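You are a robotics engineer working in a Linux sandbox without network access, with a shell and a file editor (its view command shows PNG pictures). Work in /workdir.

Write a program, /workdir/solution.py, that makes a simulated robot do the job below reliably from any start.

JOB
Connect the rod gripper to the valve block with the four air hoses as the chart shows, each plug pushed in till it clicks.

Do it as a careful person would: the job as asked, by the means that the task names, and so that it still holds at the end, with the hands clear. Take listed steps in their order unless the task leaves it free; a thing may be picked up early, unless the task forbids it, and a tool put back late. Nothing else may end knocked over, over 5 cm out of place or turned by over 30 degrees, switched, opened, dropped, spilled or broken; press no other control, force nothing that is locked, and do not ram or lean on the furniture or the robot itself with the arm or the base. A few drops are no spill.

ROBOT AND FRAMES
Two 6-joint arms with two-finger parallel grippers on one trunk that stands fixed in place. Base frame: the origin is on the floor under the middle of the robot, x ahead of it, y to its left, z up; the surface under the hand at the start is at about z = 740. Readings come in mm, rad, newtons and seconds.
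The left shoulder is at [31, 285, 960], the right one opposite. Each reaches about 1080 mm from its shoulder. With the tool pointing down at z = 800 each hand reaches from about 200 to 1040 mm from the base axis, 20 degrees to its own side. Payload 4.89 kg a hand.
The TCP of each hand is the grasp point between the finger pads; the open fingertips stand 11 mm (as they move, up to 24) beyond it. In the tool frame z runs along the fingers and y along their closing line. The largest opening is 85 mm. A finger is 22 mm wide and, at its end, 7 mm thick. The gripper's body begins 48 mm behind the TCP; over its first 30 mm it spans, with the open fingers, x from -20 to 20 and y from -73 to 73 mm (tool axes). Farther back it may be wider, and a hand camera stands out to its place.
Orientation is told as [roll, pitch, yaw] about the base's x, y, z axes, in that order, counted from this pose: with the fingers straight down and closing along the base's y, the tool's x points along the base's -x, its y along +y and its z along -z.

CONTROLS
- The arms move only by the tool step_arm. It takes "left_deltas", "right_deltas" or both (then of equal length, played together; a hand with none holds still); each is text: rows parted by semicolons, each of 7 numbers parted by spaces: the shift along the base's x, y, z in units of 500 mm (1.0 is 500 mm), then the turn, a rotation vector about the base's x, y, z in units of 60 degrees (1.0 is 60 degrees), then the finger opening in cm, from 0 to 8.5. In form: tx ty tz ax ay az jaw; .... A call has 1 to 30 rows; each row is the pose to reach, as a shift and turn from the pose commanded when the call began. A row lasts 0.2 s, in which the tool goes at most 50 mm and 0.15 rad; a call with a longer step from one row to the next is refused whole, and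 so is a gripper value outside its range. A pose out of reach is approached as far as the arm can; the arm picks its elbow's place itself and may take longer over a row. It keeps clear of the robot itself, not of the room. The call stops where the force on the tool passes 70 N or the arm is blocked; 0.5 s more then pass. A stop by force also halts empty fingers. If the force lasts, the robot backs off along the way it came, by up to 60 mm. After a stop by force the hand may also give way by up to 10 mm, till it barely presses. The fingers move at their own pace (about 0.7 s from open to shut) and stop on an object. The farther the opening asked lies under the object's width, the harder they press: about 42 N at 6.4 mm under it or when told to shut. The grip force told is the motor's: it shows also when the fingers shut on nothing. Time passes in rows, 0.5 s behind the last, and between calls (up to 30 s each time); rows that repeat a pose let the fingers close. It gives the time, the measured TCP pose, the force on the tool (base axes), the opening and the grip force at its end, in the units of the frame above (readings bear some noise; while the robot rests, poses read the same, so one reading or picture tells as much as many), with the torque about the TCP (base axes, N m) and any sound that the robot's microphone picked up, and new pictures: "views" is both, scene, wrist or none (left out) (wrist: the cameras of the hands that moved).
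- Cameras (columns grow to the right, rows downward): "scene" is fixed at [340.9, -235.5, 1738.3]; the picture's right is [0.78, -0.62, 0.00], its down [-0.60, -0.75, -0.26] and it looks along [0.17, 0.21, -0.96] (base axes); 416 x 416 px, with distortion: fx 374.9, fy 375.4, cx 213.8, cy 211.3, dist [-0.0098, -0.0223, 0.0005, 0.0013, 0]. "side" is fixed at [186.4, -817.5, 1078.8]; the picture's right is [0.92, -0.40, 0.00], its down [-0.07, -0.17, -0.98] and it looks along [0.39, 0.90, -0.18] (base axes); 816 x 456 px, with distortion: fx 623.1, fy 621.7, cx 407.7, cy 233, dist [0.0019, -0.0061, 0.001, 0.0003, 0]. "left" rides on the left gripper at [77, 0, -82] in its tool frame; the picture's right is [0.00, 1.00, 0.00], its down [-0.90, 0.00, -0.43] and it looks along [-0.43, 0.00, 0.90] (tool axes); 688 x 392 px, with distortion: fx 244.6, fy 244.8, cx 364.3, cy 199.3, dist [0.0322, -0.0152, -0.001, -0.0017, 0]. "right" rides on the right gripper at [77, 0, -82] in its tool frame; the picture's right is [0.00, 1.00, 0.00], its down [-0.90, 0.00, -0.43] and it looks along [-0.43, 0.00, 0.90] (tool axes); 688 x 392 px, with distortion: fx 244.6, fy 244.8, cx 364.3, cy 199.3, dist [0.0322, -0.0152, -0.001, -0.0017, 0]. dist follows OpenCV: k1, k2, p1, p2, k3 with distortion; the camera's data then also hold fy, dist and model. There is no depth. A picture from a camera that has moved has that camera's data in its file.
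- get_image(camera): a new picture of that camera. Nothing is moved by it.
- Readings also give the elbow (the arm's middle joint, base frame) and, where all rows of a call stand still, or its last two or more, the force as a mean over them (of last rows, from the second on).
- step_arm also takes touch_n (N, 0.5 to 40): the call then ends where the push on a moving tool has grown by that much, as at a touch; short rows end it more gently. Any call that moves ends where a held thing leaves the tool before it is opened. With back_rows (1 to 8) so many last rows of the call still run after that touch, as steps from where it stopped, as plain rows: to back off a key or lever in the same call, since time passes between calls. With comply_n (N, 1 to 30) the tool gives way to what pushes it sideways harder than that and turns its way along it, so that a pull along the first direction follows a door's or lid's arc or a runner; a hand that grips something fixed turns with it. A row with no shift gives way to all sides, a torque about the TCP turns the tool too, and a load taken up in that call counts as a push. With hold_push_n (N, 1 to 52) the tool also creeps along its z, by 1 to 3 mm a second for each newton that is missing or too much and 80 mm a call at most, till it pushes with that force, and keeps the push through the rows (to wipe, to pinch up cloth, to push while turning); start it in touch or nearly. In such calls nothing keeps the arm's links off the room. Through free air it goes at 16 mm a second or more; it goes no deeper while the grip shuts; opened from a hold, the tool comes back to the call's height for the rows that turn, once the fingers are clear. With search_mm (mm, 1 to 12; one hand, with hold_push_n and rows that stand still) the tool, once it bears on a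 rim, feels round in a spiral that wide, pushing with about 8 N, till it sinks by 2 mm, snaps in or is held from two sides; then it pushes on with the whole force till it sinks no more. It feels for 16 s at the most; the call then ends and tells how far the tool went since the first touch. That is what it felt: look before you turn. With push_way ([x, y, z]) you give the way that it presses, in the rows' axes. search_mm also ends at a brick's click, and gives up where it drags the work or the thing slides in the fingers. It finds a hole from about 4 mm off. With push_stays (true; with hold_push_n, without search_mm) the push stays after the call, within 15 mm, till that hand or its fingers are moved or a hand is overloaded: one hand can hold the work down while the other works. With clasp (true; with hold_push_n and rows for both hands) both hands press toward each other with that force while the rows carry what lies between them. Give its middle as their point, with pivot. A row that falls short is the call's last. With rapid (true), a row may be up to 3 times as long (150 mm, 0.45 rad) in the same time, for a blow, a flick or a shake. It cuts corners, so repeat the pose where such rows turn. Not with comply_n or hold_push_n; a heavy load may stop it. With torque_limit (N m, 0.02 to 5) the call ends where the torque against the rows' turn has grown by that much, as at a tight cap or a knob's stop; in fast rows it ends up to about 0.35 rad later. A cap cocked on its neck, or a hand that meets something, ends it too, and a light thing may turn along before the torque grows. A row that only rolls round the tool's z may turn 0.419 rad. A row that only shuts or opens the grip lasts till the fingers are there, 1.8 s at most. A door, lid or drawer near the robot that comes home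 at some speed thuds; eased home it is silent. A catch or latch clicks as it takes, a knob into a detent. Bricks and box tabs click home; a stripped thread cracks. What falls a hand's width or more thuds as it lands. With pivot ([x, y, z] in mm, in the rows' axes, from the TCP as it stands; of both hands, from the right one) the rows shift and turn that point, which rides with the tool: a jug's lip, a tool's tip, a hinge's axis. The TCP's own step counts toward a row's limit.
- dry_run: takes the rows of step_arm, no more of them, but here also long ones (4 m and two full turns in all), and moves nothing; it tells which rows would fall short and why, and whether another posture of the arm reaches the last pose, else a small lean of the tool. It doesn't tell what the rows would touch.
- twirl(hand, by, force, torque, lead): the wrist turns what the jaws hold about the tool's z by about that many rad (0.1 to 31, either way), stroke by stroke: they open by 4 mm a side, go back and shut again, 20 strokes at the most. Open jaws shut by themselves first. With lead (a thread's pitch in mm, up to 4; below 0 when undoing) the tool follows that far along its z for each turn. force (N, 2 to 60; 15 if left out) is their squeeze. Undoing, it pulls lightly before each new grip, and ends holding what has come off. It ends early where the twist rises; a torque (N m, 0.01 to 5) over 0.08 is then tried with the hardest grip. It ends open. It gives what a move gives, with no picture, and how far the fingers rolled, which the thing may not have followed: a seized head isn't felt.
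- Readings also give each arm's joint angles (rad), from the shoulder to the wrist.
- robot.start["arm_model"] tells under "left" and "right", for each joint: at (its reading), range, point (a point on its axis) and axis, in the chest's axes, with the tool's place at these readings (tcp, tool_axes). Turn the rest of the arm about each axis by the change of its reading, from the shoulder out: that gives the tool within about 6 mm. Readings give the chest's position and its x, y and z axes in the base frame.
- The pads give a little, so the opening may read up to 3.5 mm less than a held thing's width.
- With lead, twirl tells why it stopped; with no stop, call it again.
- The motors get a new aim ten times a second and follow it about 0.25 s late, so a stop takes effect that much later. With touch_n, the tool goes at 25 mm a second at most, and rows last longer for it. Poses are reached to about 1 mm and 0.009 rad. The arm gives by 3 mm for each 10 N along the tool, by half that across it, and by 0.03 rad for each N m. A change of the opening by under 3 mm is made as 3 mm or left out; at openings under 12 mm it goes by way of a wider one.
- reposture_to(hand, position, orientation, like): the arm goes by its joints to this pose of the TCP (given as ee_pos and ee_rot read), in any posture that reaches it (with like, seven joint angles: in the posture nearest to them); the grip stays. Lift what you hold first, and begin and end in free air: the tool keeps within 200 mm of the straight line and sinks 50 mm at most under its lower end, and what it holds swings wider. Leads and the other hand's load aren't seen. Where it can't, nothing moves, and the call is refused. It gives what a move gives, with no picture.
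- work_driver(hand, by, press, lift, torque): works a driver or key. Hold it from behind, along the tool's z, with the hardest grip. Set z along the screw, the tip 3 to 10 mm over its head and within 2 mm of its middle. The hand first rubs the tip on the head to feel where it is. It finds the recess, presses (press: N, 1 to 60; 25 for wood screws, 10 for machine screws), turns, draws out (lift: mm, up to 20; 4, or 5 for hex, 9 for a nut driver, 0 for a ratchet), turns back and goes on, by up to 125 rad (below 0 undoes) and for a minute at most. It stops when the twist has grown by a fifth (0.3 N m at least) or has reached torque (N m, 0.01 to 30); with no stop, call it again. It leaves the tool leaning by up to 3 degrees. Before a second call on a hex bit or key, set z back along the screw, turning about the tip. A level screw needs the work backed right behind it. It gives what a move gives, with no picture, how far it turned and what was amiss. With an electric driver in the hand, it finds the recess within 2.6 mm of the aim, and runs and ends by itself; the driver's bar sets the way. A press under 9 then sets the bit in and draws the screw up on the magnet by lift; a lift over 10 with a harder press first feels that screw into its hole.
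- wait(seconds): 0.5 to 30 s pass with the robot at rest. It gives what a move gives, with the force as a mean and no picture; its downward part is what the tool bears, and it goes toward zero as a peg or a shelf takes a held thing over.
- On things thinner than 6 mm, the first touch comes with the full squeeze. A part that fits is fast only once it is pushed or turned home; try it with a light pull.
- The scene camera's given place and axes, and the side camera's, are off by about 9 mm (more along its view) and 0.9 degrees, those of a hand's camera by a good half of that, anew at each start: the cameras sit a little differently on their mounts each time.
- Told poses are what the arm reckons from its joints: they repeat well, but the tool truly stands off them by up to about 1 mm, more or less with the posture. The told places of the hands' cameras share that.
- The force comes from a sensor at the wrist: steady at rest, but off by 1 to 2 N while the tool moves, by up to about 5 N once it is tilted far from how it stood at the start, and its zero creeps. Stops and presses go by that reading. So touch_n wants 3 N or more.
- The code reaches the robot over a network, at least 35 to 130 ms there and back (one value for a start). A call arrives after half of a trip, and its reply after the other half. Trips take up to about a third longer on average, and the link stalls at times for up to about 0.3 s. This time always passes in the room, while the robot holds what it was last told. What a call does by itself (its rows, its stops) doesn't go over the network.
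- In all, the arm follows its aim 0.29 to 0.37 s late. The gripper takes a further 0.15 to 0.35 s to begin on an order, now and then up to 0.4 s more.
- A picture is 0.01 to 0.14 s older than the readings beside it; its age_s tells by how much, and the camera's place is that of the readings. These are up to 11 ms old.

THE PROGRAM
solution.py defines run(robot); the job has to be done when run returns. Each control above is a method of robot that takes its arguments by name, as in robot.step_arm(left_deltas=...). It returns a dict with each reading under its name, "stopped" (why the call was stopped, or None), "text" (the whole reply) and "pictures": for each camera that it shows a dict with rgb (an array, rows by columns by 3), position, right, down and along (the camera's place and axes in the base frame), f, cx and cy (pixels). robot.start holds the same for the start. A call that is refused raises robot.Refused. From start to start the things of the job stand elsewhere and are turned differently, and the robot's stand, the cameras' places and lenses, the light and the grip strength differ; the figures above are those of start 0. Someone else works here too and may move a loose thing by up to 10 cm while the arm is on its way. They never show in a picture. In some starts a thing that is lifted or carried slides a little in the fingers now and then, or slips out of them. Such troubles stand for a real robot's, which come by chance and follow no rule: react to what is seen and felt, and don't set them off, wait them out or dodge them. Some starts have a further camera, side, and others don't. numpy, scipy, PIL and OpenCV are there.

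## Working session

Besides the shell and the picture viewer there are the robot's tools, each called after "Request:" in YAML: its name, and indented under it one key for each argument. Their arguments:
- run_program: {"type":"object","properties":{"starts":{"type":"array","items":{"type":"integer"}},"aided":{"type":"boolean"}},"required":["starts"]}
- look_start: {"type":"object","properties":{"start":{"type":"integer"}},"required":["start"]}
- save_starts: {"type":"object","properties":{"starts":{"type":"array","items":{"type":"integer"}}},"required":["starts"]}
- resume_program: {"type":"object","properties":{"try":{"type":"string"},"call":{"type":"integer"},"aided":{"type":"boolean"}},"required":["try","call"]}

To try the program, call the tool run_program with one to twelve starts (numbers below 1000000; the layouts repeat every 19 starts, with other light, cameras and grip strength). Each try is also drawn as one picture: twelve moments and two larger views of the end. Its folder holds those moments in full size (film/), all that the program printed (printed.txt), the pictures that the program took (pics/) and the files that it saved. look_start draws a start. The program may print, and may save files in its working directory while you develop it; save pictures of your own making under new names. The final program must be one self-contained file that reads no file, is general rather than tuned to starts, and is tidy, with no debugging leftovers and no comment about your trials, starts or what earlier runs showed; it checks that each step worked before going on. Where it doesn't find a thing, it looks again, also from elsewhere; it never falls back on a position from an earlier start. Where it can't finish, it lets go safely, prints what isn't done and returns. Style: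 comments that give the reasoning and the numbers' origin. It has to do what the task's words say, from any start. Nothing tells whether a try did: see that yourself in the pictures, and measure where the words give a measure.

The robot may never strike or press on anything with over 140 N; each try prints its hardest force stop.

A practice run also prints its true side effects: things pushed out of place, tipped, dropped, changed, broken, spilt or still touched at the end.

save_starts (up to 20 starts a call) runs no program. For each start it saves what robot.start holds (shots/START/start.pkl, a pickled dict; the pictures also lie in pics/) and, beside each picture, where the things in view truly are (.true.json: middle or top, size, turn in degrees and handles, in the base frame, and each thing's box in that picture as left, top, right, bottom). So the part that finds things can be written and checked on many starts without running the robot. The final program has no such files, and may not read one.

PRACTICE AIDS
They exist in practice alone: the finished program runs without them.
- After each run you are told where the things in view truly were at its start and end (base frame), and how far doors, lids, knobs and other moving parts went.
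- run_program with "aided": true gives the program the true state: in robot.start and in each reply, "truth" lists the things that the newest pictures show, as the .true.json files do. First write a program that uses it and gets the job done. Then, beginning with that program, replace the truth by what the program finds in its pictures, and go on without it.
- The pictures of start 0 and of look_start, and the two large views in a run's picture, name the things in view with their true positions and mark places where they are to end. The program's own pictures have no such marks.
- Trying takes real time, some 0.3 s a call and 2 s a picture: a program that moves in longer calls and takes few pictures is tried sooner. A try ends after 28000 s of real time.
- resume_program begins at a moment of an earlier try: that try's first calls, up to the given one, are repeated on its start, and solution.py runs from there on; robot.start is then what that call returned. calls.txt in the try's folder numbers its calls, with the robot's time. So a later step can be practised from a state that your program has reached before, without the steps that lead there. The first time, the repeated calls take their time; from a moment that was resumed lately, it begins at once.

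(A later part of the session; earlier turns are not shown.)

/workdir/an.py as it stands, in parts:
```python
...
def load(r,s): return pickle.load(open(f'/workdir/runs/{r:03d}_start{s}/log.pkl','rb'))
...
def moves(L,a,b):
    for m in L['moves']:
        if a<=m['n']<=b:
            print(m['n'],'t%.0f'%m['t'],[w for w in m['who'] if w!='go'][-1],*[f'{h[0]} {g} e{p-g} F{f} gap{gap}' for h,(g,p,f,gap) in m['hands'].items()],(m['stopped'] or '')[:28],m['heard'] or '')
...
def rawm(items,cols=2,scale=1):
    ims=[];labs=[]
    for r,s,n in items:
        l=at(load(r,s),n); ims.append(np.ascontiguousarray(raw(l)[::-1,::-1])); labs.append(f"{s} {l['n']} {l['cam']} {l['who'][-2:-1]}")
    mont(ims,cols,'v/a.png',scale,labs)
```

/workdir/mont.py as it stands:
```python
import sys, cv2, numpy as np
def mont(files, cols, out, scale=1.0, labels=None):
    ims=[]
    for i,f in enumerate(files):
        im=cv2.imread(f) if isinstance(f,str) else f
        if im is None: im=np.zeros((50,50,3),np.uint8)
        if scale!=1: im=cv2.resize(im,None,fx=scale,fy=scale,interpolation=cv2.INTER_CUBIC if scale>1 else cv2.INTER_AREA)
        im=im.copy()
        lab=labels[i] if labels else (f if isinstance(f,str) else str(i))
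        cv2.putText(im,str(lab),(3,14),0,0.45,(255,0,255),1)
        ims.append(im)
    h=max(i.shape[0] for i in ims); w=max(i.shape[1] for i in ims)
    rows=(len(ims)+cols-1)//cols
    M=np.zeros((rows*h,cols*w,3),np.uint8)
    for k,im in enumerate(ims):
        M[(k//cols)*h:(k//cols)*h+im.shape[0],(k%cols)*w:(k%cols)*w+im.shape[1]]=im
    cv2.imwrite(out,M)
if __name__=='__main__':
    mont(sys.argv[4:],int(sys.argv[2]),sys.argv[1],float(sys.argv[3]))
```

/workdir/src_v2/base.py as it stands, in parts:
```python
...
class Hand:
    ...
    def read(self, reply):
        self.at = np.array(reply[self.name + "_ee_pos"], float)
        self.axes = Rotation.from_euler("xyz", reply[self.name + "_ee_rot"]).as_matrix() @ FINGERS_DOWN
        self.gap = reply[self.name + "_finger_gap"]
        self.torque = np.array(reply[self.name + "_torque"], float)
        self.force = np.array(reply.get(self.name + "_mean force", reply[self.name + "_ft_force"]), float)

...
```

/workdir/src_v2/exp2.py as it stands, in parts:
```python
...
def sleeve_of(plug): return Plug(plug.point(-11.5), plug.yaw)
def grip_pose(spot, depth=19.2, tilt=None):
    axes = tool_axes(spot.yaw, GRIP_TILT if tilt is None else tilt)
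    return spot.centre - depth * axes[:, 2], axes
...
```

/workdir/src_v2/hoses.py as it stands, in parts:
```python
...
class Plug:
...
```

```bash
cd /workdir && cat src/hoses.py src/shapes.py an.py st.py
```

```text
# ------------------------------------------------------- hoses and their plugs
# A plug, along its axis from its middle (measured in the hand cameras): taper from
# -21, coloured sleeve from -16 to -1, metal collar to 9, nipple to 21.
PLUG_RADIUS = 7.0
PLUG_HALF = 21.0
LYING = TABLE + PLUG_RADIUS
COLOURS = ("red", "yellow", "blue", "black")
CLEAR_FIT = 0.72        # free plugs fit to 0.75 and better, bends and crossings to 0.7 at most


class Plug:
    def __init__(self, centre, yaw, score=0.0):
        self.centre, self.yaw, self.score = np.array(centre, float), (float(yaw) + 180) % 360 - 180, score

    def point(self, along, left=0.0):
        along, left = (np.asarray(v, float)[..., None] for v in (along, left))
        return self.centre + along * heading(self.yaw) + left * heading(self.yaw + 90)


def box(xs, ys, zs):
    return np.array(list(itertools.product(xs, ys, zs)), float)


def colour_masks(rgb, background):
    """Each hose colour's share (0 to 1) in each pixel. The hoses' channel contrasts are
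    about 0.45, and 0.18 where half a pixel is table. Black has at most half of the table's
    light, and shadows have two thirds at least."""
    r, g, b = np.moveaxis(rgb, -1, 0)
    def share(more, less):
        return np.clip(((more - less) / (more + less + 0.15) - 0.07) / 0.22, 0, 1)
    yellow, blue = share(g, b), share(b, r)
    red = share(r, g) * (1 - yellow)
    black = np.clip((0.64 - rgb.max(-1) / background) / 0.16, 0, 1) * (1 - np.max([red, yellow, blue], 0))
    return dict(red=red, yellow=yellow, blue=blue, black=black)


class Map:
    """A view laid out on the level of lying plugs, a pixel to the mm, and split by hose colour.
    What the `solids` (sets of corner points) cover is marked as hidden."""

    def __init__(self, view, solids, centre, half, level=LYING):
        self.eye, self.level, self.origin = view.at, level, np.round(centre[:2]) - half
        steps = np.arange(2 * half + 1)
        grid = np.stack(np.broadcast_arrays(self.origin[0] + steps[:, None], self.origin[1] + steps, level), -1)
        rgb = view.sample(view.rgb, grid)
        hidden = np.isnan(rgb[..., 0]).astype(np.uint8)
        for solid in solids:
            below = np.minimum(solid, [np.inf, np.inf, self.eye[2] - 10])
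            if solid[:, 2].min() < self.eye[2] - 10:
                cv2.fillConvexPoly(hidden, cv2.convexHull(np.round(self.pixels(below)).astype(np.int32)), 1)
        self.rgb = rgb = cv2.GaussianBlur(np.nan_to_num(rgb), (0, 0), 0.6)
        self.hidden = cv2.dilate(hidden, np.ones((5, 5))).astype(np.float32)
        # Closing over 41 mm wipes out even two plugs side by side and leaves the table's own
        # shading. Wide dark areas stay, so the floor beyond the table isn't taken for a hose.
        light = cv2.GaussianBlur(rgb.mean(2), (0, 0), 1.5) * (1 - self.hidden)
        background = cv2.morphologyEx(light, cv2.MORPH_CLOSE, np.ones((41, 41))) + 1e-3
        self.masks = {name: mask * (1 - self.hidden) for name, mask in colour_masks(rgb, background).items()}
        self.masks["black"] *= background > 0.4
        self.any = np.minimum(sum(self.masks.values()), 1)

    def pixels(self, points):
        way = np.asarray(points) - self.eye
        onto = self.eye[:2] + way[..., :2] * (self.level - self.eye[2]) / way[..., 2:]
        return (onto - self.origin)[..., ::-1]

    def value(self, image, points, outside=0.0):
        return pick(image, self.pixels(points), outside)

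    def unknown(self, colour):
        """Where a hose of that colour could be without being seen."""
        return np.minimum(self.hidden + self.any - self.masks[colour], 1).clip(0)

    def plugs(self):
        return {colour: find_plugs(self, colour) for colour in COLOURS}

    def taken(self):
        """Where something lies or may lie: hoses, hidden ground, and the plugs' metal ends, which no colour shows."""
        taken = ((self.any > 0.6) | (self.hidden > 0)).astype(np.uint8)
        for plug in itertools.chain(*self.plugs.values()):
            if plug.score > CLEAR_FIT:
                for reach, half in ((9, 6.5), (PLUG_HALF, 3)):
                    corners = plug.point(*box([0, reach], [-half, half], [0]).T[:2])
                    cv2.fillConvexPoly(taken, cv2.convexHull(np.round(self.pixels(corners)).astype(np.int32)), 1)
        return taken

    def free(self):
        return clearance(self.taken)


def plug_probes():
    """Rows of (along, across, radius there, coloured or not, weight) about a plug's outline."""
    parts = [([-15, -11, -7, -2.2], [-5.5, -2, 2, 5.5], 7, 1, 3.0),     # sleeve
             ([-18.5], [-4.4, 4.4], 5.8, 1, 0.5),                       # taper
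             ([-24, -28, -32], [-1.2, 1.2], 3, 1, 1.0),                 # hose
             ([0.2, 2.5, 6], [-4.5, -1.5, 1.5, 4.5], 7, 0, 2.5),        # collar
             ([-14, -10, -6, -2], [-8.2, 8.2], 0, 0, 1.0),              # beside the sleeve
             ([-20.5], [-7.2, 7.2], 0, 0, 0.5),                         # beside the taper
             ([-24.5, -28], [-5.3, 5.3], 0, 0, 1.5)]                    # beside the hose
    rows = np.array([(u, v, r, on, weight / len(us) / len(vs))
                     for us, vs, r, on, weight in parts for u in us for v in vs])
    return rows / [1, 1, 1, 1, rows[:, 4].sum()]


PROBES = plug_probes()


def plug_likeness(ground, colour, unknown, centres, axes):
    """How well plugs at these middles and axes would explain the map: 1 at best."""
    along, across, radius, coloured, weight = PROBES.T
    sideways = np.cross(axes, ground.eye - centres)
    sideways /= np.linalg.norm(sideways, axis=-1, keepdims=True)
    facing = np.cross(sideways, axes)
    bulge = np.sqrt(np.maximum(radius ** 2 - across ** 2, 0))
    points = centres[:, None] + sum(part[:, None] * way[:, None]
                                    for part, way in ((along, axes), (across, sideways), (bulge, facing)))
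    seen, doubt = np.moveaxis(ground.value(np.dstack([ground.masks[colour], unknown]), points), -1, 0)
    wrong = abs(seen - coloured) * (1 - doubt) + doubt * (0.15 + 0.35 * coloured)
    # Most probes also fit a bare hose, which can't fill the sleeve, or a sleeve
    # taken crosswise, which has no hose behind it.
    sleeve, hose = (1 - wrong[:, (radius == r) & (coloured == 1)].mean(1) for r in (7, 3))
    return (1 - wrong @ weight) * sleeve * (0.5 + 0.5 * hose)


def fit_plug(ground, colour, unknown, plug, rounds):
    """The best fit near `plug`; `rounds` lists (reach in mm, reach in degrees) of ever finer searches."""
    for reach, turn in rounds:
        shifts = np.linspace(-reach, reach, 7)
        trials = box(shifts, shifts, np.linspace(-turn, turn, max(7, int(turn / 5) + 1)))
        centres, yaws = plug.centre + trials * [1, 1, 0], np.radians(plug.yaw + trials[:, 2])
        scores = plug_likeness(ground, colour, unknown, centres, np.column_stack([np.cos(yaws), np.sin(yaws), 0 * yaws]))
        # Averaging the near-best steadies the result against the pixel grain.
        share = np.exp((scores - scores.max()) / 0.004) * (abs(trials[:, 2] - trials[scores.argmax(), 2]) < 25)
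        shift = share @ trials / share.sum()
        plug = Plug(plug.centre + shift * [1, 1, 0], plug.yaw + shift[2], scores.max())
    return plug


def find_plugs(ground, colour):
    """The plugs of that colour in the map, the clearest first."""
    unknown = ground.unknown(colour)
    disc = cv2.getStructuringElement(cv2.MORPH_ELLIPSE, (13, 13)).astype(np.float32)
    full = cv2.filter2D(ground.masks[colour], -1, disc / disc.sum())
    found = []
    for _ in range(14):
        i, j = np.unravel_index(full.argmax(), full.shape)
        if full[i, j] < 0.68:       # a hose alone fills 0.55 of the disc
            break
        cv2.circle(full, (int(j), int(i)), 11, 0, -1)
        sleeve = np.array([*(ground.origin + [i, j]), ground.level])
        trials = box([-3, 0, 3], [-3, 0, 3], np.arange(0, 360, 10))
        axes = np.array([heading(yaw) for yaw in trials[:, 2]])
        centres = sleeve + trials * [1, 1, 0] + 9 * axes
        best = plug_likeness(ground, colour, unknown, centres, axes).argmax()
        found.append(fit_plug(ground, colour, unknown, Plug(centres[best], trials[best, 2]), [(3, 12), (1.2, 4)]))
    return distinct([plug for plug in found if plug.score > 0.45])


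def distinct(plugs, apart=11):
    """Without repeats: two real plugs are at least their width (14) apart."""
    kept = []
    for plug in sorted(plugs, key=lambda p: -p.score):
        if all(np.linalg.norm(plug.point(-9) - other.point(-9)) > apart for other in kept):
            kept.append(plug)
    return kept


def trace(ground, colour, plug, length=260, stride=6.0):
    """The hose from a plug backward, as rows of (x, y, z, heading toward the plug), as far as it shows.
    Many paths are grown at once; the one that stays on the colour with the least bending wins."""
    worth = cv2.GaussianBlur(ground.masks[colour] + 0.5 * ground.unknown(colour), (0, 0), 1.5)
    bends = np.arange(-24, 25, 4)
    paths = np.array([[[*plug.point(-PLUG_HALF)[:2], TABLE + 3, plug.yaw]]])
    scores = np.zeros(1)
    for _ in range(int(length / stride)):
        yaws = (paths[:, -1, 3, None] + bends).ravel()
        paths = np.repeat(paths, len(bends), 0)
        ends = paths[:, -1, :3] - stride * np.column_stack([np.cos(np.radians(yaws)), np.sin(np.radians(yaws)), 0 * yaws])
        scores = (scores[:, None] - (bends / 30) ** 2).ravel() + ground.value(worth, ends, 0.5)
        order = np.argsort(-scores)
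        cells = np.round(np.column_stack([ends[:, :2] / 2, yaws / 8]))[order]
        keep = order[np.sort(np.unique(cells, axis=0, return_index=True)[1])[:60]]
        paths = np.concatenate([paths[keep], np.column_stack([ends, yaws])[keep, None]], 1)
        scores = scores[keep]
    shown = ground.value(ground.masks[colour], paths[0, :, :3]) > 0.4
    lost = np.flatnonzero(np.convolve(shown, np.ones(7))[6:len(shown)] == 0)
    return paths[0, :max(1, np.flatnonzero(shown[:lost[0] if len(lost) else None]).max(initial=0) + 1)]


def clearance(taken):
    """Each pixel's distance from the edge of what is taken; specks under 3 mm don't count."""
    solid = cv2.morphologyEx(taken, cv2.MORPH_OPEN, np.ones((3, 3)))
    return cv2.distanceTransform(1 - solid, cv2.DIST_L2, 5) - 0.5


def finger_slots(ground, spot, radius):
    """Where the fingers (22 by 7) best come down beside a round thing at `spot`:
    (the play that leaves them, how far the hand is left of the spot, the opening)."""
    # Under 6 mm from the thing, so that no second hose fits in between.
    inner = np.arange(radius + 1.5, radius + 5.6, 0.5)
    along = np.linspace(-8.5, 8.5, 9)[:, None]
    plays = [ground.value(ground.free, spot.point(along, side * (inner + 3.5))).min(0) - 3.5 for side in (1, -1)]
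    left, right = (inner[np.minimum(play, 3).argmax()] for play in plays)
    return min(play.max() for play in plays), (left - right) / 2, left + right


# ------------------------------------------------------- what stands in the way
def gripper_solids(at, axes, gap):
    """Convex parts of a hand: each finger with its links, and the body with the camera.
    Sizes are from the job sheet; the fingertips advance from 11 to 24 as they shut."""
    tip = 24.3 - 13.3 * (gap / 85) ** 3
    parts = []
    for side in (-1, 1):
        pad = box([-11.5, 11.5], [gap / 2 - 0.5, gap / 2 + 8], [tip, tip - 38])
        links = np.vstack([box([-11.5, 11.5], [gap / 2, gap / 2 + 14], [tip - 18]),
                           box([-20, 20], [gap / 2 - 8, gap / 2 + 32], [tip - 46]), box([-20, 20], [5, 75], [-62])])
        parts += [pad * [1, side, 1], links * [1, side, 1]]
    parts.append(np.vstack([box([-20, 20], [-75, 75], [-48]), box([-55, 55], [-75, 75], [-85, -220])]))
    parts.append(box([55, 105], [-35, 35], [-65, -130]))
    return [at + part @ axes.T for part in parts]


# Boxes of a block as (inward, half width, height over the table), triangulated
# from the hand cameras: its base plate, its body, and the valves or jaws on top.
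BLOCK_BOXES = [((-7, 92), 96, 9), ((-3, 85), 79, 84), ((20, 85), 79, 152)]


def block_solids(block):
    return [block.point(*box(inward, [-half, half], np.array([0, height]) - PORT_HEIGHT).T)
            for inward, half, height in BLOCK_BOXES]


def touches(boxes, at, axes, gap, margin=3.0):
    """Whether a hand in this pose would come within `margin` of a box (corner points, nearly square to the base)."""
    points = np.vstack([(share * part[:, None] + (1 - share) * part).reshape(-1, 3)
                        for part in gripper_solids(at, axes, gap) for share in (0.15, 0.3, 0.5)])
    return any(((points > corners.min(0) - margin) & (points < corners.max(0) + margin)).all(1).any()
               for corners in boxes)
import pickle,sys,os,glob
exec(''.join(open(f'/workdir/src/{n}.py').read() for n in('base','calib','hoses','chart','shapes','work')))
from mont import mont
np.set_printoptions(precision=1,suppress=True,linewidth=200)
def load(r,s): return pickle.load(open(f'/workdir/runs/{r:03d}_start{s}/log.pkl','rb'))
def view(l): return View(dict(l['pic'],rgb=cv2.imdecode(l['pic']['png'],1)),l['tool'],l['camera'])
def raw(l): return cv2.imdecode(l['pic']['png'],1)[...,::-1]
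def at(L,n): return min(L['views'],key=lambda l:abs(l['n']-n))
def moves(L,a,b):
    for m in L['moves']:
        if a<=m['n']<=b:
            print(m['n'],'t%.0f'%m['t'],[w for w in m['who'] if w!='go'][-1],*[f'{h[0]} {g} e{p-g} F{f} gap{gap}' for h,(g,p,f,gap) in m['hands'].items()],(m['stopped'] or '')[:28],m['heard'] or '')
def tplugs(l,c=''): return [t for t in l['truth'] or [] if 'plug' in t['name'] and c in t['name']]
PORTS=dict(blue=(0, 2), yellow=(1, 0), red=(2, 3), black=(3, 1))
def solids(l):
    S=gripper_solids(*l['tool'],l['gap'])[:4]+gripper_solids(*l['other'][:3])
    B=[Block(*b) for b in l['blocks']]
    for b in B:S+=block_solids(b)
    for c,h in l['seated']:
        b=B[h=='right'];S.append(b.port(PORTS[c][h=='right'])-b.centre+b.point(*box([-33,0],[-8,8],[-8,8]).T))
    return S
def gmap(l,half=230,centre=None):
    v=view(l);return Map(v,solids(l),v.at if centre is None else centre,half)
def show(m,taken=None):
    im=np.clip(m.rgb*170,0,255); im[m.hidden>0]*=[0.6,1,0.6]
    if taken is not None: im[(taken>0)&(m.hidden==0)]=im[(taken>0)&(m.hidden==0)]*0.6+[100,0,100]
    return np.ascontiguousarray(im.astype(np.uint8)[::-1,::-1,::-1])

def rawv(r,s,ns,cols=2,scale=1):
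    L=load(r,s); ls=[at(L,n) for n in ns]
    mont([np.ascontiguousarray(raw(l)[::-1,::-1]) for l in ls],cols,'v/a.png',scale,[f"{s} {l['n']} {l['cam']} {l['who'][-2:]}" for l in ls])
def rawm(items,cols=2,scale=1):
    ims=[];labs=[]
    for r,s,n in items:
        l=at(load(r,s),n); ims.append(np.ascontiguousarray(raw(l)[::-1,::-1])); labs.append(f"{s} {l['n']} {l['cam']} {l['who'][-2:-1]}")
    mont(ims,cols,'v/a.png',scale,labs)
import sys,re,glob,collections
r=sys.argv[1]
for d in sorted(glob.glob(f'runs/{int(r):03d}_start*'),key=lambda d:int(d.split('start')[1])):
    N=open(d+'/notes.txt').read().splitlines()
    seq=''
    for l in N:
        w=l.split()
        if len(w)<3: continue
        if w[1]=='!!': seq+='!' if 'left the tool' not in l else 'S'; continue
        k=w[2]
        if k=='hose': seq+=' '+w[3][:3].upper()+':'
        elif k=='pushed': seq+='+' if 'snap' in l else 'j'
        else: seq+=dict(plug='.',hover='h',held='G',missed='x',pull='P',before='i',entered='').get(k,'?')
    print(d.split('start')[1],seq)
```

```bash
cd /workdir && ls; ls runs 2>/dev/null | tail -20; python3 st.py 012 | cut -c1-400
```

```text
__pycache__
an.py
ba0.pkl
ba0.py
build.sh
cal.pkl
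fing.py
inh.py
lay.py
lib0.py
lm.py
mont.py
pics
q1.py
q2.py
q3.py
q4.py
q5.py
q6.py
rect0.py
runs
shots
solution.py
src
src_v1
src_v2
st.py
start0
t1.py
t2.py
t3.py
t4.py
t5.py
t6.py
t7.py
t8.py
tr.py
v
008_start1
008_start2
009_start0
010_start1
010_start5
010_start9
011_start1
011_start5
012_start0
012_start1
012_start15
012_start16
012_start17
012_start18
012_start2
012_start3
012_start4
012_start7
012_start8
012_start9
0  BLU:.hG.hGi+ijj+ RED:.hG.Px.hGij+i+ YEL:.P.P.P.P.h.hGij+ YEL:.hGij+ BLA:.Px.Px.Px.Px.Px.P.hG!ij+ BLA:.Px.Px.Px.Px.Px BLA:.Px.Px.Px.Px.Px
1  RED:.hG.hGij+ij+ BLU:.P.hG.hGi+ij+ YEL:.hG.hGij+i+ BLA:.P.P.P.P.P.h.h.hGij+ BLA:.Px.Px.Px.Px.Px BLA:.Px.Px.Px.Px.Px BLA:.Px.Px.Px.Px.P
2  RED:.hG.hGi+ij+ BLU:.hGi+ BLU:.hG
3  RED:.hGij+ RED:.P! BLU:.P.P.hG.ijj+ BLU:.P.hGij+ BLA:.P.hG.hGi+i+ RED:.P! YEL:.P.P.h.P.hG.hGi+ij+ RED:.P! RED:.P! RED:.P! RED:.P! RED:.P! RED:.P.P
4  BLU:.hG.Px.hGij+ij+ RED:.P.P.P.P.h YEL:.P.P.P.P.P.hGij+ RED:.hG.hGi+i+ BLA:.P.P.P.P.P BLA:.h.h.h.hG.hGi+i+ YEL:.P
7  RED:.hG.hGijj+ij+ BLU:.hG.hGi+ij+ BLA:.P.P.P.P.P.hGij+ BLA:.hGij+ YEL:.P.P.P.P.P.hGij+ YEL:.hGij+
8  BLA:.hG.P.hGij+i+ RED:.hG.hGij+i+ BLU:.P.hG.hx.P.hGi+ij+ YEL:.P.P.P.P.P.hGij+ YEL:.P.hGi+
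9  BLA:.hG.hGi+ij+ RED:.hG.hGi+i+ BLU:.P.P.hG.P.hGijj+ij+ YEL:.P.P.P.Px..hGi+ YEL:.hGi+
15  RED:.hG.hGi+i+ BLU:.P.hGijj+ BLU:.P.P.hGi+ YEL:.P.P.P.P.P.hG!i+ YEL:.hGij+ BLA:!.P.hG.i+ BLA: BLA: BLA: BLA: BLA: BLA: BLA: BLA: BLA: BLA:
16  BLU:.hG.hGi+ij+ RED:.hG.Px.hGijj+ij+ BLA:.P.P.P.P.P.hGij+ BLA:.hGi+ YEL:.P.P.P.hGijj+ YEL:.hGi+
17  RED:.hG.hGi+i+ YEL:.P.P.P.Px.hG.hGi+i+ BLU:.P.P.P.P.P.Px.P.hG
18  BLU:.hG.hGi+ij+ RED:.P.hG.P.hGij+i+ YEL:.P.P.P.P.Px BLA:.P.P.P.Px.hG!!i+ BLA:.hGi+ YEL:.Px.Px..Px. YEL:.!h!!.!. YEL:.!h!!.!. YEL:.!h!!.!. YEL:.!h!!.!. YEL:
```

```bash
cd /workdir && python3 - <<'E'
import json,glob,pickle,numpy as np
for s in range(19):
    T={}
    for f in glob.glob(f'shots/{s}/pics/*.true.json'):
        d=json.load(open(f))
        d=d if isinstance(d,list) else d.get('things',d)
        for t in d: T[t['name']]=t
    if s==0:
        for k,t in T.items(): print(k,{a:b for a,b in t.items() if a not in('name','box')})
E
python3 - <<'E'
import pickle
s=pickle.load(open('/workdir/shots/0/start.pkl','rb'))
print(s.keys())
import pprint
for k,v in s['arm_model'].items():
    print(k); pprint.pprint(v,width=200,compact=True)
E
cat lay.py | head -30
```

```text
blue air hose {'centre': [420.0, -87.0, 745.0], 'corners': [[336.0, -124.0, 743.0], [534.0, -95.0, 749.0], [533.0, -47.0, 747.0], [327.0, -81.0, 743.0]], 'top_z': 749.0}
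blue hose plug {'centre': [553.0, -92.0, 747.0], 'size': [14.0, 14.0, 42.0], 'yaw': -81.0, 'tilt': 86, 'foot_top_z': [739.0, 756.0]}
yellow air hose {'centre': [499.0, 233.0, 743.0], 'corners': [[604.0, 182.0, 747.0], [615.0, 222.0, 747.0], [416.0, 280.0, 743.0], [406.0, 236.0, 743.0]], 'top_z': 747.0}
yellow hose plug {'centre': [623.0, 176.0, 747.0], 'size': [14.0, 14.0, 42.0], 'yaw': -106.0, 'tilt': 90, 'foot_top_z': [740.0, 754.0]}
red air hose {'centre': [435.0, 65.0, 743.0], 'corners': [[536.0, 7.0, 747.0], [550.0, 46.0, 747.0], [355.0, 116.0, 743.0], [342.0, 75.0, 743.0]], 'top_z': 747.0}
red hose plug {'centre': [555.0, 0.0, 747.0], 'size': [14.0, 14.0, 42.0], 'yaw': -109.0, 'tilt': 90, 'foot_top_z': [740.0, 754.0]}
black air hose {'centre': [455.0, -151.0, 745.0], 'corners': [[554.0, -204.0, 747.0], [564.0, -185.0, 747.0], [385.0, -97.0, 746.0], [363.0, -135.0, 749.0]], 'top_z': 749.0}
black hose plug {'centre': [573.0, -210.0, 747.0], 'size': [14.0, 14.0, 42.0], 'yaw': -109.0, 'tilt': 90, 'foot_top_z': [740.0, 754.0]}
hose chart {'centre': [896.0, -37.0, 928.0], 'size': [420.0, 195.0, 375.0], 'yaw': -87.0, 'tilt': 0, 'foot_top_z': [740.0, 1115.0]}
dict_keys(['stopped', 'text', 'time', 'left_ee_pos', 'left_ee_rot', 'left_ft_force', 'left_torque', 'left_finger_gap', 'left_grasp_force', 'left_joint angles', 'left_elbow', 'right_ee_pos', 'right_ee_rot', 'right_ft_force', 'right_torque', 'right_finger_gap', 'right_grasp_force', 'right_joint angles', 'right_elbow', 'chest position', 'chest axes', 'pictures', 'arm_model'])
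left
{'at': [0.21223, 0.04922, 0.0, 1.64689, 1.69629, 1.5708, 0.21171],
 'axis': [[0.0, 0.0, -1.0], [0.2106, 0.9776, 0.0], [0.0, 0.0, 0.0], [0.2106, 0.9776, 0.0], [-0.2106, -0.9776, 0.0], [0.9776, -0.2106, 0.0001], [-0.0001, 0.0, 1.0]],
 'point': [[60.0, 420.0, 0.0], [30.9, 285.1, 0.0], [30.9, 285.1, 0.0], [79.0, 408.8, 424.5], [459.2, 326.8, 375.5], [432.4, 202.7, 375.5], [530.2, 181.6, 275.5]],
 'range': [[-2.96706, 2.96706], [-1.65806, 1.95477], [0.0, 0.0], [0.03491, 2.86234], [-1.15192, 4.76475], [-2.96706, 2.96706], [-3.05433, 3.05433]],
 'slides': [False, False, False, False, False, False, False],
 'tcp': [530.2, 181.6, 133.4],
 'tool_axes': [[-1.0, 0.0006, -0.0001], [0.0006, 1.0, 0.0], [0.0001, 0.0, -1.0]]}
right
{'at': [-0.14242, 0.21537, 0.0, 1.59034, 1.80676, 1.57341, -0.14207],
 'axis': [[0.0, 0.0, 1.0], [0.1419, 0.9899, 0.0], [0.0, 0.0, 0.0], [0.1419, 0.9899, 0.0], [-0.1419, -0.9899, 0.0], [-0.9899, 0.1419, -0.001], [0.0006, -0.0028, -1.0]],
 'point': [[60.0, -420.0, 0.0], [79.6, -283.4, 0.0], [79.6, -283.4, 0.0], [150.9, -426.0, 415.2], [528.3, -480.1, 324.0], [546.3, -354.3, 324.0], [645.3, -368.8, 224.1]],
 'range': [[-2.96706, 2.96706], [-1.65806, 1.95477], [0.0, 0.0], [0.03491, 2.86234], [-1.15192, 4.76475], [-2.96706, 2.96706], [-3.05433, 3.05433]],
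 'slides': [False, False, False, False, False, False, False],
 'tcp': [645.4, -369.2, 82.0],
 'tool_axes': [[-1.0, 0.0003, -0.0006], [0.0003, 1.0, -0.0028], [0.0006, -0.0028, -1.0]]}
import json,glob,numpy as np
for s in range(19):
    T={}
    for f in glob.glob(f'shots/{s}/pics/*.true.json'):
        j=json.load(open(f)); j=j if isinstance(j,list) else j.get('things',j)
        for t in j:
            c=t.get('centre') or t.get('middle') or t.get('top')
            T[(t['name'],tuple(np.round(c)))]=t
    if s==0: print([ (k,{a:b for a,b in t.items() if a not in('name','box')}) for k,t in list(T.items())[:3]])
    B=[k for k in T if 'valve block'==k[0] or 'rod gripper'==k[0]]
    out=[]
    for c in('yellow','red','blue','black'):
        P=[t for k,t in T.items() if k[0]==c+' hose plug']
        if len(P)==2:
            d=np.array(P[0]['centre'])-P[1]['centre']; out.append(f"{c[:3]} ({P[0]['centre'][0]:.0f},{P[0]['centre'][1]:.0f}) d{np.linalg.norm(d):.0f}")
        else: out.append(f'{c} {len(P)}')
    print(s,[b[1][:2] for b in B][:1],*out)
```

```bash
cd /workdir && python3 - <<'E'
import json,glob,numpy as np,cv2,pickle
exec(open('an.py').read())
for s in range(19):
    T={}
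    for f in glob.glob(f'shots/{s}/pics/*.true.json'):
        j=json.load(open(f)); j=j if isinstance(j,list) else j.get('things',j)
        for t in j:
            c=t.get('centre') or t.get('middle') or t.get('top')
            T[(t['name'],tuple(np.round(c)))]=t
    ch=[t for k,t in T.items() if 'chart' in k[0]][0]
    out=[]
    for c in('yellow','red','blue','black'):
        P=[t for k,t in T.items() if k[0]==c+' hose plug']
        out.append(c[:3]+' '+' '.join(f"({p['centre'][0]:.0f},{p['centre'][1]:.0f},{p['yaw']+90:.0f})" for p in P))
    print(s,'chart',ch['centre'][:2],*out)
E
grep -h "dry_run" runs/012_start0/calls.txt | head -3; sed -n 1,5p runs/012_start0/calls.txt | cut -c1-200
```

```text
0 chart [896.0, -37.0] yel (634,217,-16) (623,176,-16) red (569,40,-19) (555,0,-19) blu (552,-45,8) (553,-92,9) bla (582,-194,-27) (573,-210,-19)
1 chart [890.0, 65.0] yel (534,120,-32) (512,84,-32) red (588,-8,6) (589,-48,7) blu (597,-100,-7) (591,-141,-8) bla (515,-229,-11) (507,-270,-11)
2 chart [799.0, -80.0] yel (484,139,-37) (458,105,-37) red (439,28,6) (444,-14,6) blu (438,-115,28) (460,-150,27) bla (391,-200,-5) (408,-233,0)
3 chart [846.0, 98.0] yel (476,298,-5) (473,256,-5) red (474,174,186) (449,100,141) blu (453,61,5) (471,44,15) bla (434,-38,20) (448,-78,20)
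4 chart [825.0, -82.0] yel (523,186,-24) (505,148,-24) red (519,63,25) (522,48,36) blu (552,-32,-6) (537,-92,-15) bla (605,-242,-25) (587,-280,-25)
5 chart [829.0, -58.0] yel (527,172,-6) (522,130,-6) red (533,68,13) (542,27,13) blu (482,-53,24) (490,-95,24) bla (520,-198,-5) (526,-233,-4)
6 chart [807.0, 158.0] yel (540,393,15) (551,352,15) red (517,189,-11) (509,147,-11) blu (495,101,20) (509,62,20) bla (404,-81,20) (419,-121,20)
7 chart [787.0, -28.0] yel (504,251,0) (504,209,0) red (460,75,12) (474,-4,0) blu (408,51,6) (406,-32,-4) bla (487,-209,0) (487,-251,0)
8 chart [776.0, -10.0] yel (491,252,-5) (488,210,-5) red (478,165,-2) (476,123,-2) blu (425,52,15) (436,11,15) bla (509,8,6) (513,-34,6)
22 23.0 s dry_run
26 26.8 s dry_run
34 36.0 s dry_run
1 2.5 s step_arm
2 2.5 s get_image
3 2.7 s get_image
4 7.5 s step_arm
5 7.5 s get_imageTraceback (most recent call last):
  File "<stdin>", line 10, in <module>
IndexError: list index out of range
```

View /workdir/start0/pics/000_scene.png

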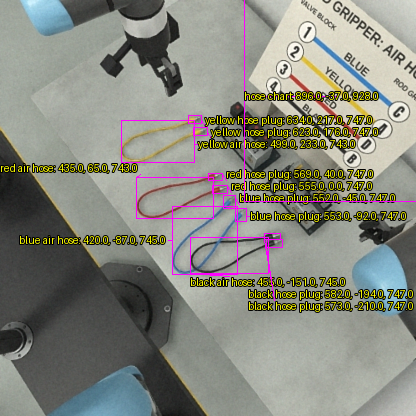

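```bash
cd /workdir && python3 - <<'E'
import json,glob,numpy as np,cv2,pickle
exec(open('an.py').read())
def ext(side,at,axes):
    W=at-242*axes[:,2]
    base=np.array([60,side*420,960.])
    d=(W-base)[:2]; R=np.linalg.norm(d)
    r=np.sqrt(max(R*R-133**2,0))
    # heading of arm plane
    phi=np.arctan2(d[1],d[0])+side*np.arcsin(min(133/R,1))
    n=np.array([-np.sin(phi),np.cos(phi),0]); f=np.array([np.cos(phi),np.sin(phi),0])
    w=np.cross(n,axes[:,2]); w/=np.linalg.norm(w)
    if w@f<0: w=-w
    return np.hypot(r-100*w@f,W[2]-960-100*w[2])
for s in range(19):
    T={}
    for f in glob.glob(f'shots/{s}/pics/*.true.json'):
        j=json.load(open(f)); j=j if isinstance(j,list) else j.get('things',j)
        for t in j:
            c=t.get('centre') or t.get('middle') or t.get('top')
            T[(t['name'],tuple(np.round(c)))]=t
    out=[]
    for c in('yellow','red','blue','black'):
        P=[t for k,t in T.items() if k[0]==c+' hose plug']
        o=c[:3]
        for p in P:
            pl=Plug(p['centre'],p['yaw']+90); a,x=grip_pose(sleeve_of(pl))
            o+=f" ({p['centre'][0]:.0f},{p['centre'][1]:.0f}|{max(ext(1,a,x),ext(-1,a,x)):.0f})"
        out.append(o)
    print(s,*out)
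E
```

```text
0 yel (634,217|730) (623,176|691) red (569,40|554) (555,0|516) blu (552,-45|539) (553,-92|575) bla (582,-194|656) (573,-210|666)
1 yel (534,120|602) (512,84|559) red (588,-8|538) (589,-48|567) blu (597,-100|603) (591,-141|629) bla (515,-229|652) (507,-270|683)
2 yel (484,139|592) (458,105|548) red (439,28|442) (444,-14|441) blu (438,-115|539) (460,-150|580) bla (391,-200|569) (408,-233|610)
3 yel (476,298|703) (473,256|664) red (474,174|644) (449,100|538) blu (453,61|478) (471,44|471) bla (434,-38|465) (448,-78|507)
4 yel (523,186|643) (505,148|601) red (519,63|514) (522,48|502) blu (552,-32|522) (537,-92|552) bla (605,-242|709) (587,-280|729)
5 yel (527,172|621) (522,130|584) red (533,68|532) (542,27|508) blu (482,-53|509) (490,-95|548) bla (520,-198|632) (526,-233|665)
6 yel (540,393|805) (551,352|775) red (517,189|633) (509,147|593) blu (495,101|530) (509,62|508) bla (404,-81|485) (419,-121|528)
7 yel (504,251|672) (504,209|635) red (460,75|490) (474,-4|449) blu (408,51|443) (406,-32|427) bla (487,-209|626) (487,-251|663)
8 yel (491,252|669) (488,210|631) red (478,165|585) (476,123|548) blu (425,52|449) (436,11|422) bla (509,8|473) (513,-34|502)
9 yel (543,139|609) (532,98|570) red (546,46|527) (545,10|500) blu (501,-89|521) (480,-120|535) bla (601,-96|621) (617,-135|661)
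10 yel (465,311|718) (453,271|677) red (522,105|571) (510,64|531) blu (466,3|456) (484,-35|498) bla (421,-66|485) (439,-104|528)
11 yel (511,347|760) (511,305|722) red (520,229|644) (546,195|632) blu (462,64|476) (481,26|459) bla (561,-133|618) (573,-173|657)
12 yel (655,303|791) (669,264|769) red (649,181|695) (659,140|673) blu (655,-70|620) (642,-110|638) bla (517,-169|628) (536,-207|671)
13 yel (654,131|661) (663,91|640) red (633,6|649) (652,-23|663) blu (549,-117|604) (567,-155|645) bla (553,-241|701) (565,-281|742)
14 yel (426,162|546) (434,121|514) red (477,3|453) (474,-39|474) blu (400,-42|433) (423,-72|478) bla (432,-181|580) (439,-222|620)
15 yel (648,363|848) (645,321|812) red (524,69|519) (554,19|512) blu (545,-11|498) (503,-109|538) bla (655,-193|717) (657,-235|750)
16 yel (566,259|706) (574,241|692) red (487,123|565) (492,91|534) blu (492,-18|467) (486,-59|495) bla (517,-223|648) (510,-265|680)
17 yel (508,159|614) (489,121|572) red (536,34|505) (551,-4|518) blu (523,-148|649) (510,-189|686) bla (568,-286|749) (582,-326|791)
18 yel (619,156|725) (611,120|677) red (657,45|628) (651,17|602) blu (610,-109|625) (613,-151|658) bla (699,-333|849) (696,-375|881)
```

```bash
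cd /workdir && grep -n -E "hover|!!|missed" runs/012_start4/notes.txt | cut -c1-170 | tail -14; echo; grep -E "RED|red|!!" runs/012_start3/notes.txt | cut -c1-190 | head -24; echo; grep -E "hover" runs/012_start{0,1,3}/notes.txt | awk '{ if ($(NF)>3 || $(NF-1)<-4 || substr($(NF-2),2,4)+0<0.6) print }' | cut -c10-170
```

```text
3:28 t30 hover blue (552.1 -32.3 -6 s0.97) (552.3 -32.1 -6 s0.97) 0.24 0.24
7:47 t54 missed 5.80 14.40
9:55 t60 hover blue (561.8 -10.6 -16 s0.97) (561.3 -11.2 -15 s0.98) -0.43 0.73
29:163 t217 hover red (378.3 -66.1 15 s0.97) (379.1 -69.3 14 s0.95) -1.37 3.27
42:266 t353 hover yellow (514.3 187.1 -17 s0.97) (514.6 187.0 -17 s0.96) 0.52 0.02
50:298 t400 hover red (355.1 11.9 28 s0.96) (355.1 11.9 27 s0.94) -0.01 0.05
53:310 t415 hover red (384.3 -84.5 -16 s0.97) (384.5 -84.2 -18 s0.97) 0.07 0.35
74:441 t596 hover black (295.4 32.8 78 s0.97) (295.6 29.5 76 s0.78) -4.79 1.03
76:447 t602 hover black (295.5 32.7 77 s0.99) (295.7 29.3 75 s0.80) -4.85 1.11
78:453 t607 hover black (295.4 32.7 79 s0.98) (295.6 29.7 75 s0.81) -4.43 0.95
80:459 t612 hover black (295.3 32.7 78 s0.98) (296.3 30.7 76 s0.80) -2.61 1.48
83:473 t631 hover black (411.9 -139.3 -3 s0.98) (411.2 -139.2 -3 s0.92) -0.68 0.19

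21 t20 hose red (474.0 175.2 9 s0.91) (449.4 100.2 -41 s0.88) {'red': 188, 'yellow': 279, 'blue': 147, 'black': 157}
25 t28 plug red right (474.0 174.1 6 s0.98) 5.12 0.00 21.00
28 t30 hover red (474.0 174.1 6 s0.98) (474.9 174.7 7 s0.98) 1.50 0.47
31 t36 held red right tiperr[-1.0 2.7] pitch 5 740.10 13.50
42 t52 before red right tiperr[-1.2 2.6] pitch 5
44 t54 entered 3.92 [-6.8, -0.2, -4.3] [0.0, 25.0, -2.0]
53 t66 hose red (549.0 -162.0 -53 s0.92) {'red': 262, 'yellow': 277, 'blue': 700, 'black': 700}
57 t72 plug red left (548.5 -162.2 -54 s0.97) 4.97 0.25 21.50
61 t72 pull red right (548.5 -162.2 -54 s0.97) 2 14.00 [-75.0, 50.0, 0.0]
73 !! ['look_down', 'travel', 'go'] stopped None heard thud
78 t96 hose blue (456.7 -10.1 -14 s0.84) (465.6 -25.8 -3 s0.76) {'red': 242, 'yellow': 277, 'blue': 368, 'black': 700}
138 t170 entered 4.54 [-7.4, 0.7, 3.1] [6.0, 1.0, 0.0]
150 t186 hose blue (547.6 146.4 -57 s0.91) {'red': 247, 'yellow': 700, 'blue': 47, 'black': 195}
183 t232 entered 4.08 [-8.1, -1.1, -0.5] [-4.0, 23.0, -4.0]
192 t244 hose black (460.3 -150.5 -7 s0.92) (434.5 -40.0 21 s0.91) {'red': 248, 'yellow': 291, 'black': 345}
244 t312 entered 4.24 [-4.3, -0.8, -1.2] [0.0, 23.0, -2.0]
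255 t327 entered 5.40 [-4.8, -0.4, -1.6] [-2.0, 22.0, -2.0]
263 t336 hose red (564.0 -148.6 -44 s0.92) {'red': 398, 'yellow': 291}
267 t342 plug red left (564.1 -149.2 -44 s0.97) 5.35 0.25 20.50
270 t342 pull red right (564.1 -149.2 -44 s0.97) 2 14.00 [-95.0, 25.0, 0.0]
282 !! ['look_down', 'travel', 'go'] stopped None heard thud
287 t365 hose yellow (488.1 283.9 7 s0.89) (476.3 297.1 -7 s0.86) {'red': 409, 'yellow': 441}
383 t487 entered 4.59 [-7.1, -0.2, 2.5] [0.0, 5.0, 2.0]
394 t502 entered 4.21 [-7.6, -0.4, 0.1] [-6.0, 24.0, -3.0]

start0/notes.txt:209 t258 hover yellow (279.1 -259.7 -101 s0.83) (291.5 -272.0 -106 s0.12) 2.67 17.43
start1/notes.txt:283 t361 hover black (422.1 -118.1 19 s0.91) (419.5 -111.1 22 s0.94) -4.98 5.59
start1/notes.txt:289 t365 hover black (420.9 -113.8 23 s0.96) (421.9 -117.4 18 s0.98) -0.49 3.67
start3/notes.txt:335 t425 hover yellow (232.4 -74.8 -101 s0.83) (244.9 -87.3 -112 s0.11) 20.83 16.76
```

```bash
cd /workdir && python3 - <<'E'
exec(open('an.py').read())
rawm([(12,3,20),(12,3,51),(12,3,57),(12,3,76),(12,4,441),(12,1,283)])
L=load(12,3); moves(L,57,75)
E
```

```text
62 t74 travel r [ 527.6 -133.8  795.2] e[-0.1  0.4  0.3] F[ 1.1  0.9 -0.1] gap13.5  
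63 t75 pinch r [ 527.6 -133.8  778.2] e[ 0.1  0.3 -0.3] F[0.5 0.3 0.2] gap13.5  
64 t78 pinch r [ 527.6 -133.8  761.2] e[0.1 0.4 4.4] F[0.9 0.5 0.7] gap13.5 stopped in row 12 (right han 
65 t79 pinch r [ 527.6 -133.8  766.3] e[-0.1 -0.5  0.2] F[0.4 0.5 0.4] gap4.3  
66 t81 pull_free r [ 527.6 -133.8  783.2] e[ 0.1 -0.3 -0.1] F[ 0.3  0.7 -0.5] gap4.3  
67 t85 pull_free r [452.6 -83.8 783.2] e[-0.  -0.8 -0.3] F[ 0.6  0.2 -0.6] gap4.3  
68 t87 pull_free r [452.6 -83.8 768.2] e[-0.  -0.4 -0.6] F[1.  0.4 0. ] gap4.3  
69 t89 let_go r [452.6 -84.2 767.6] e[ 0.1  0.  -0.1] F[0.8 0.1 0.1] gap15.5  
70 t90 let_go r [452.7 -84.2 812.5] e[ 0.  -0.6  0. ] F[ 0.7  0.  -0.9] gap15.5  
73 t92 travel r [ 491.4 -128.9  902.2] e[-0.8 -0.4 -0.3] F[-0.6 -0.7  1.3] gap23.8  thud
75 t93 rise r [ 491.4 -128.9  930. ] e[-0.7 -0.3 -0.4] F[ 0.1 -0.7 -0.4] gap23.8  
```

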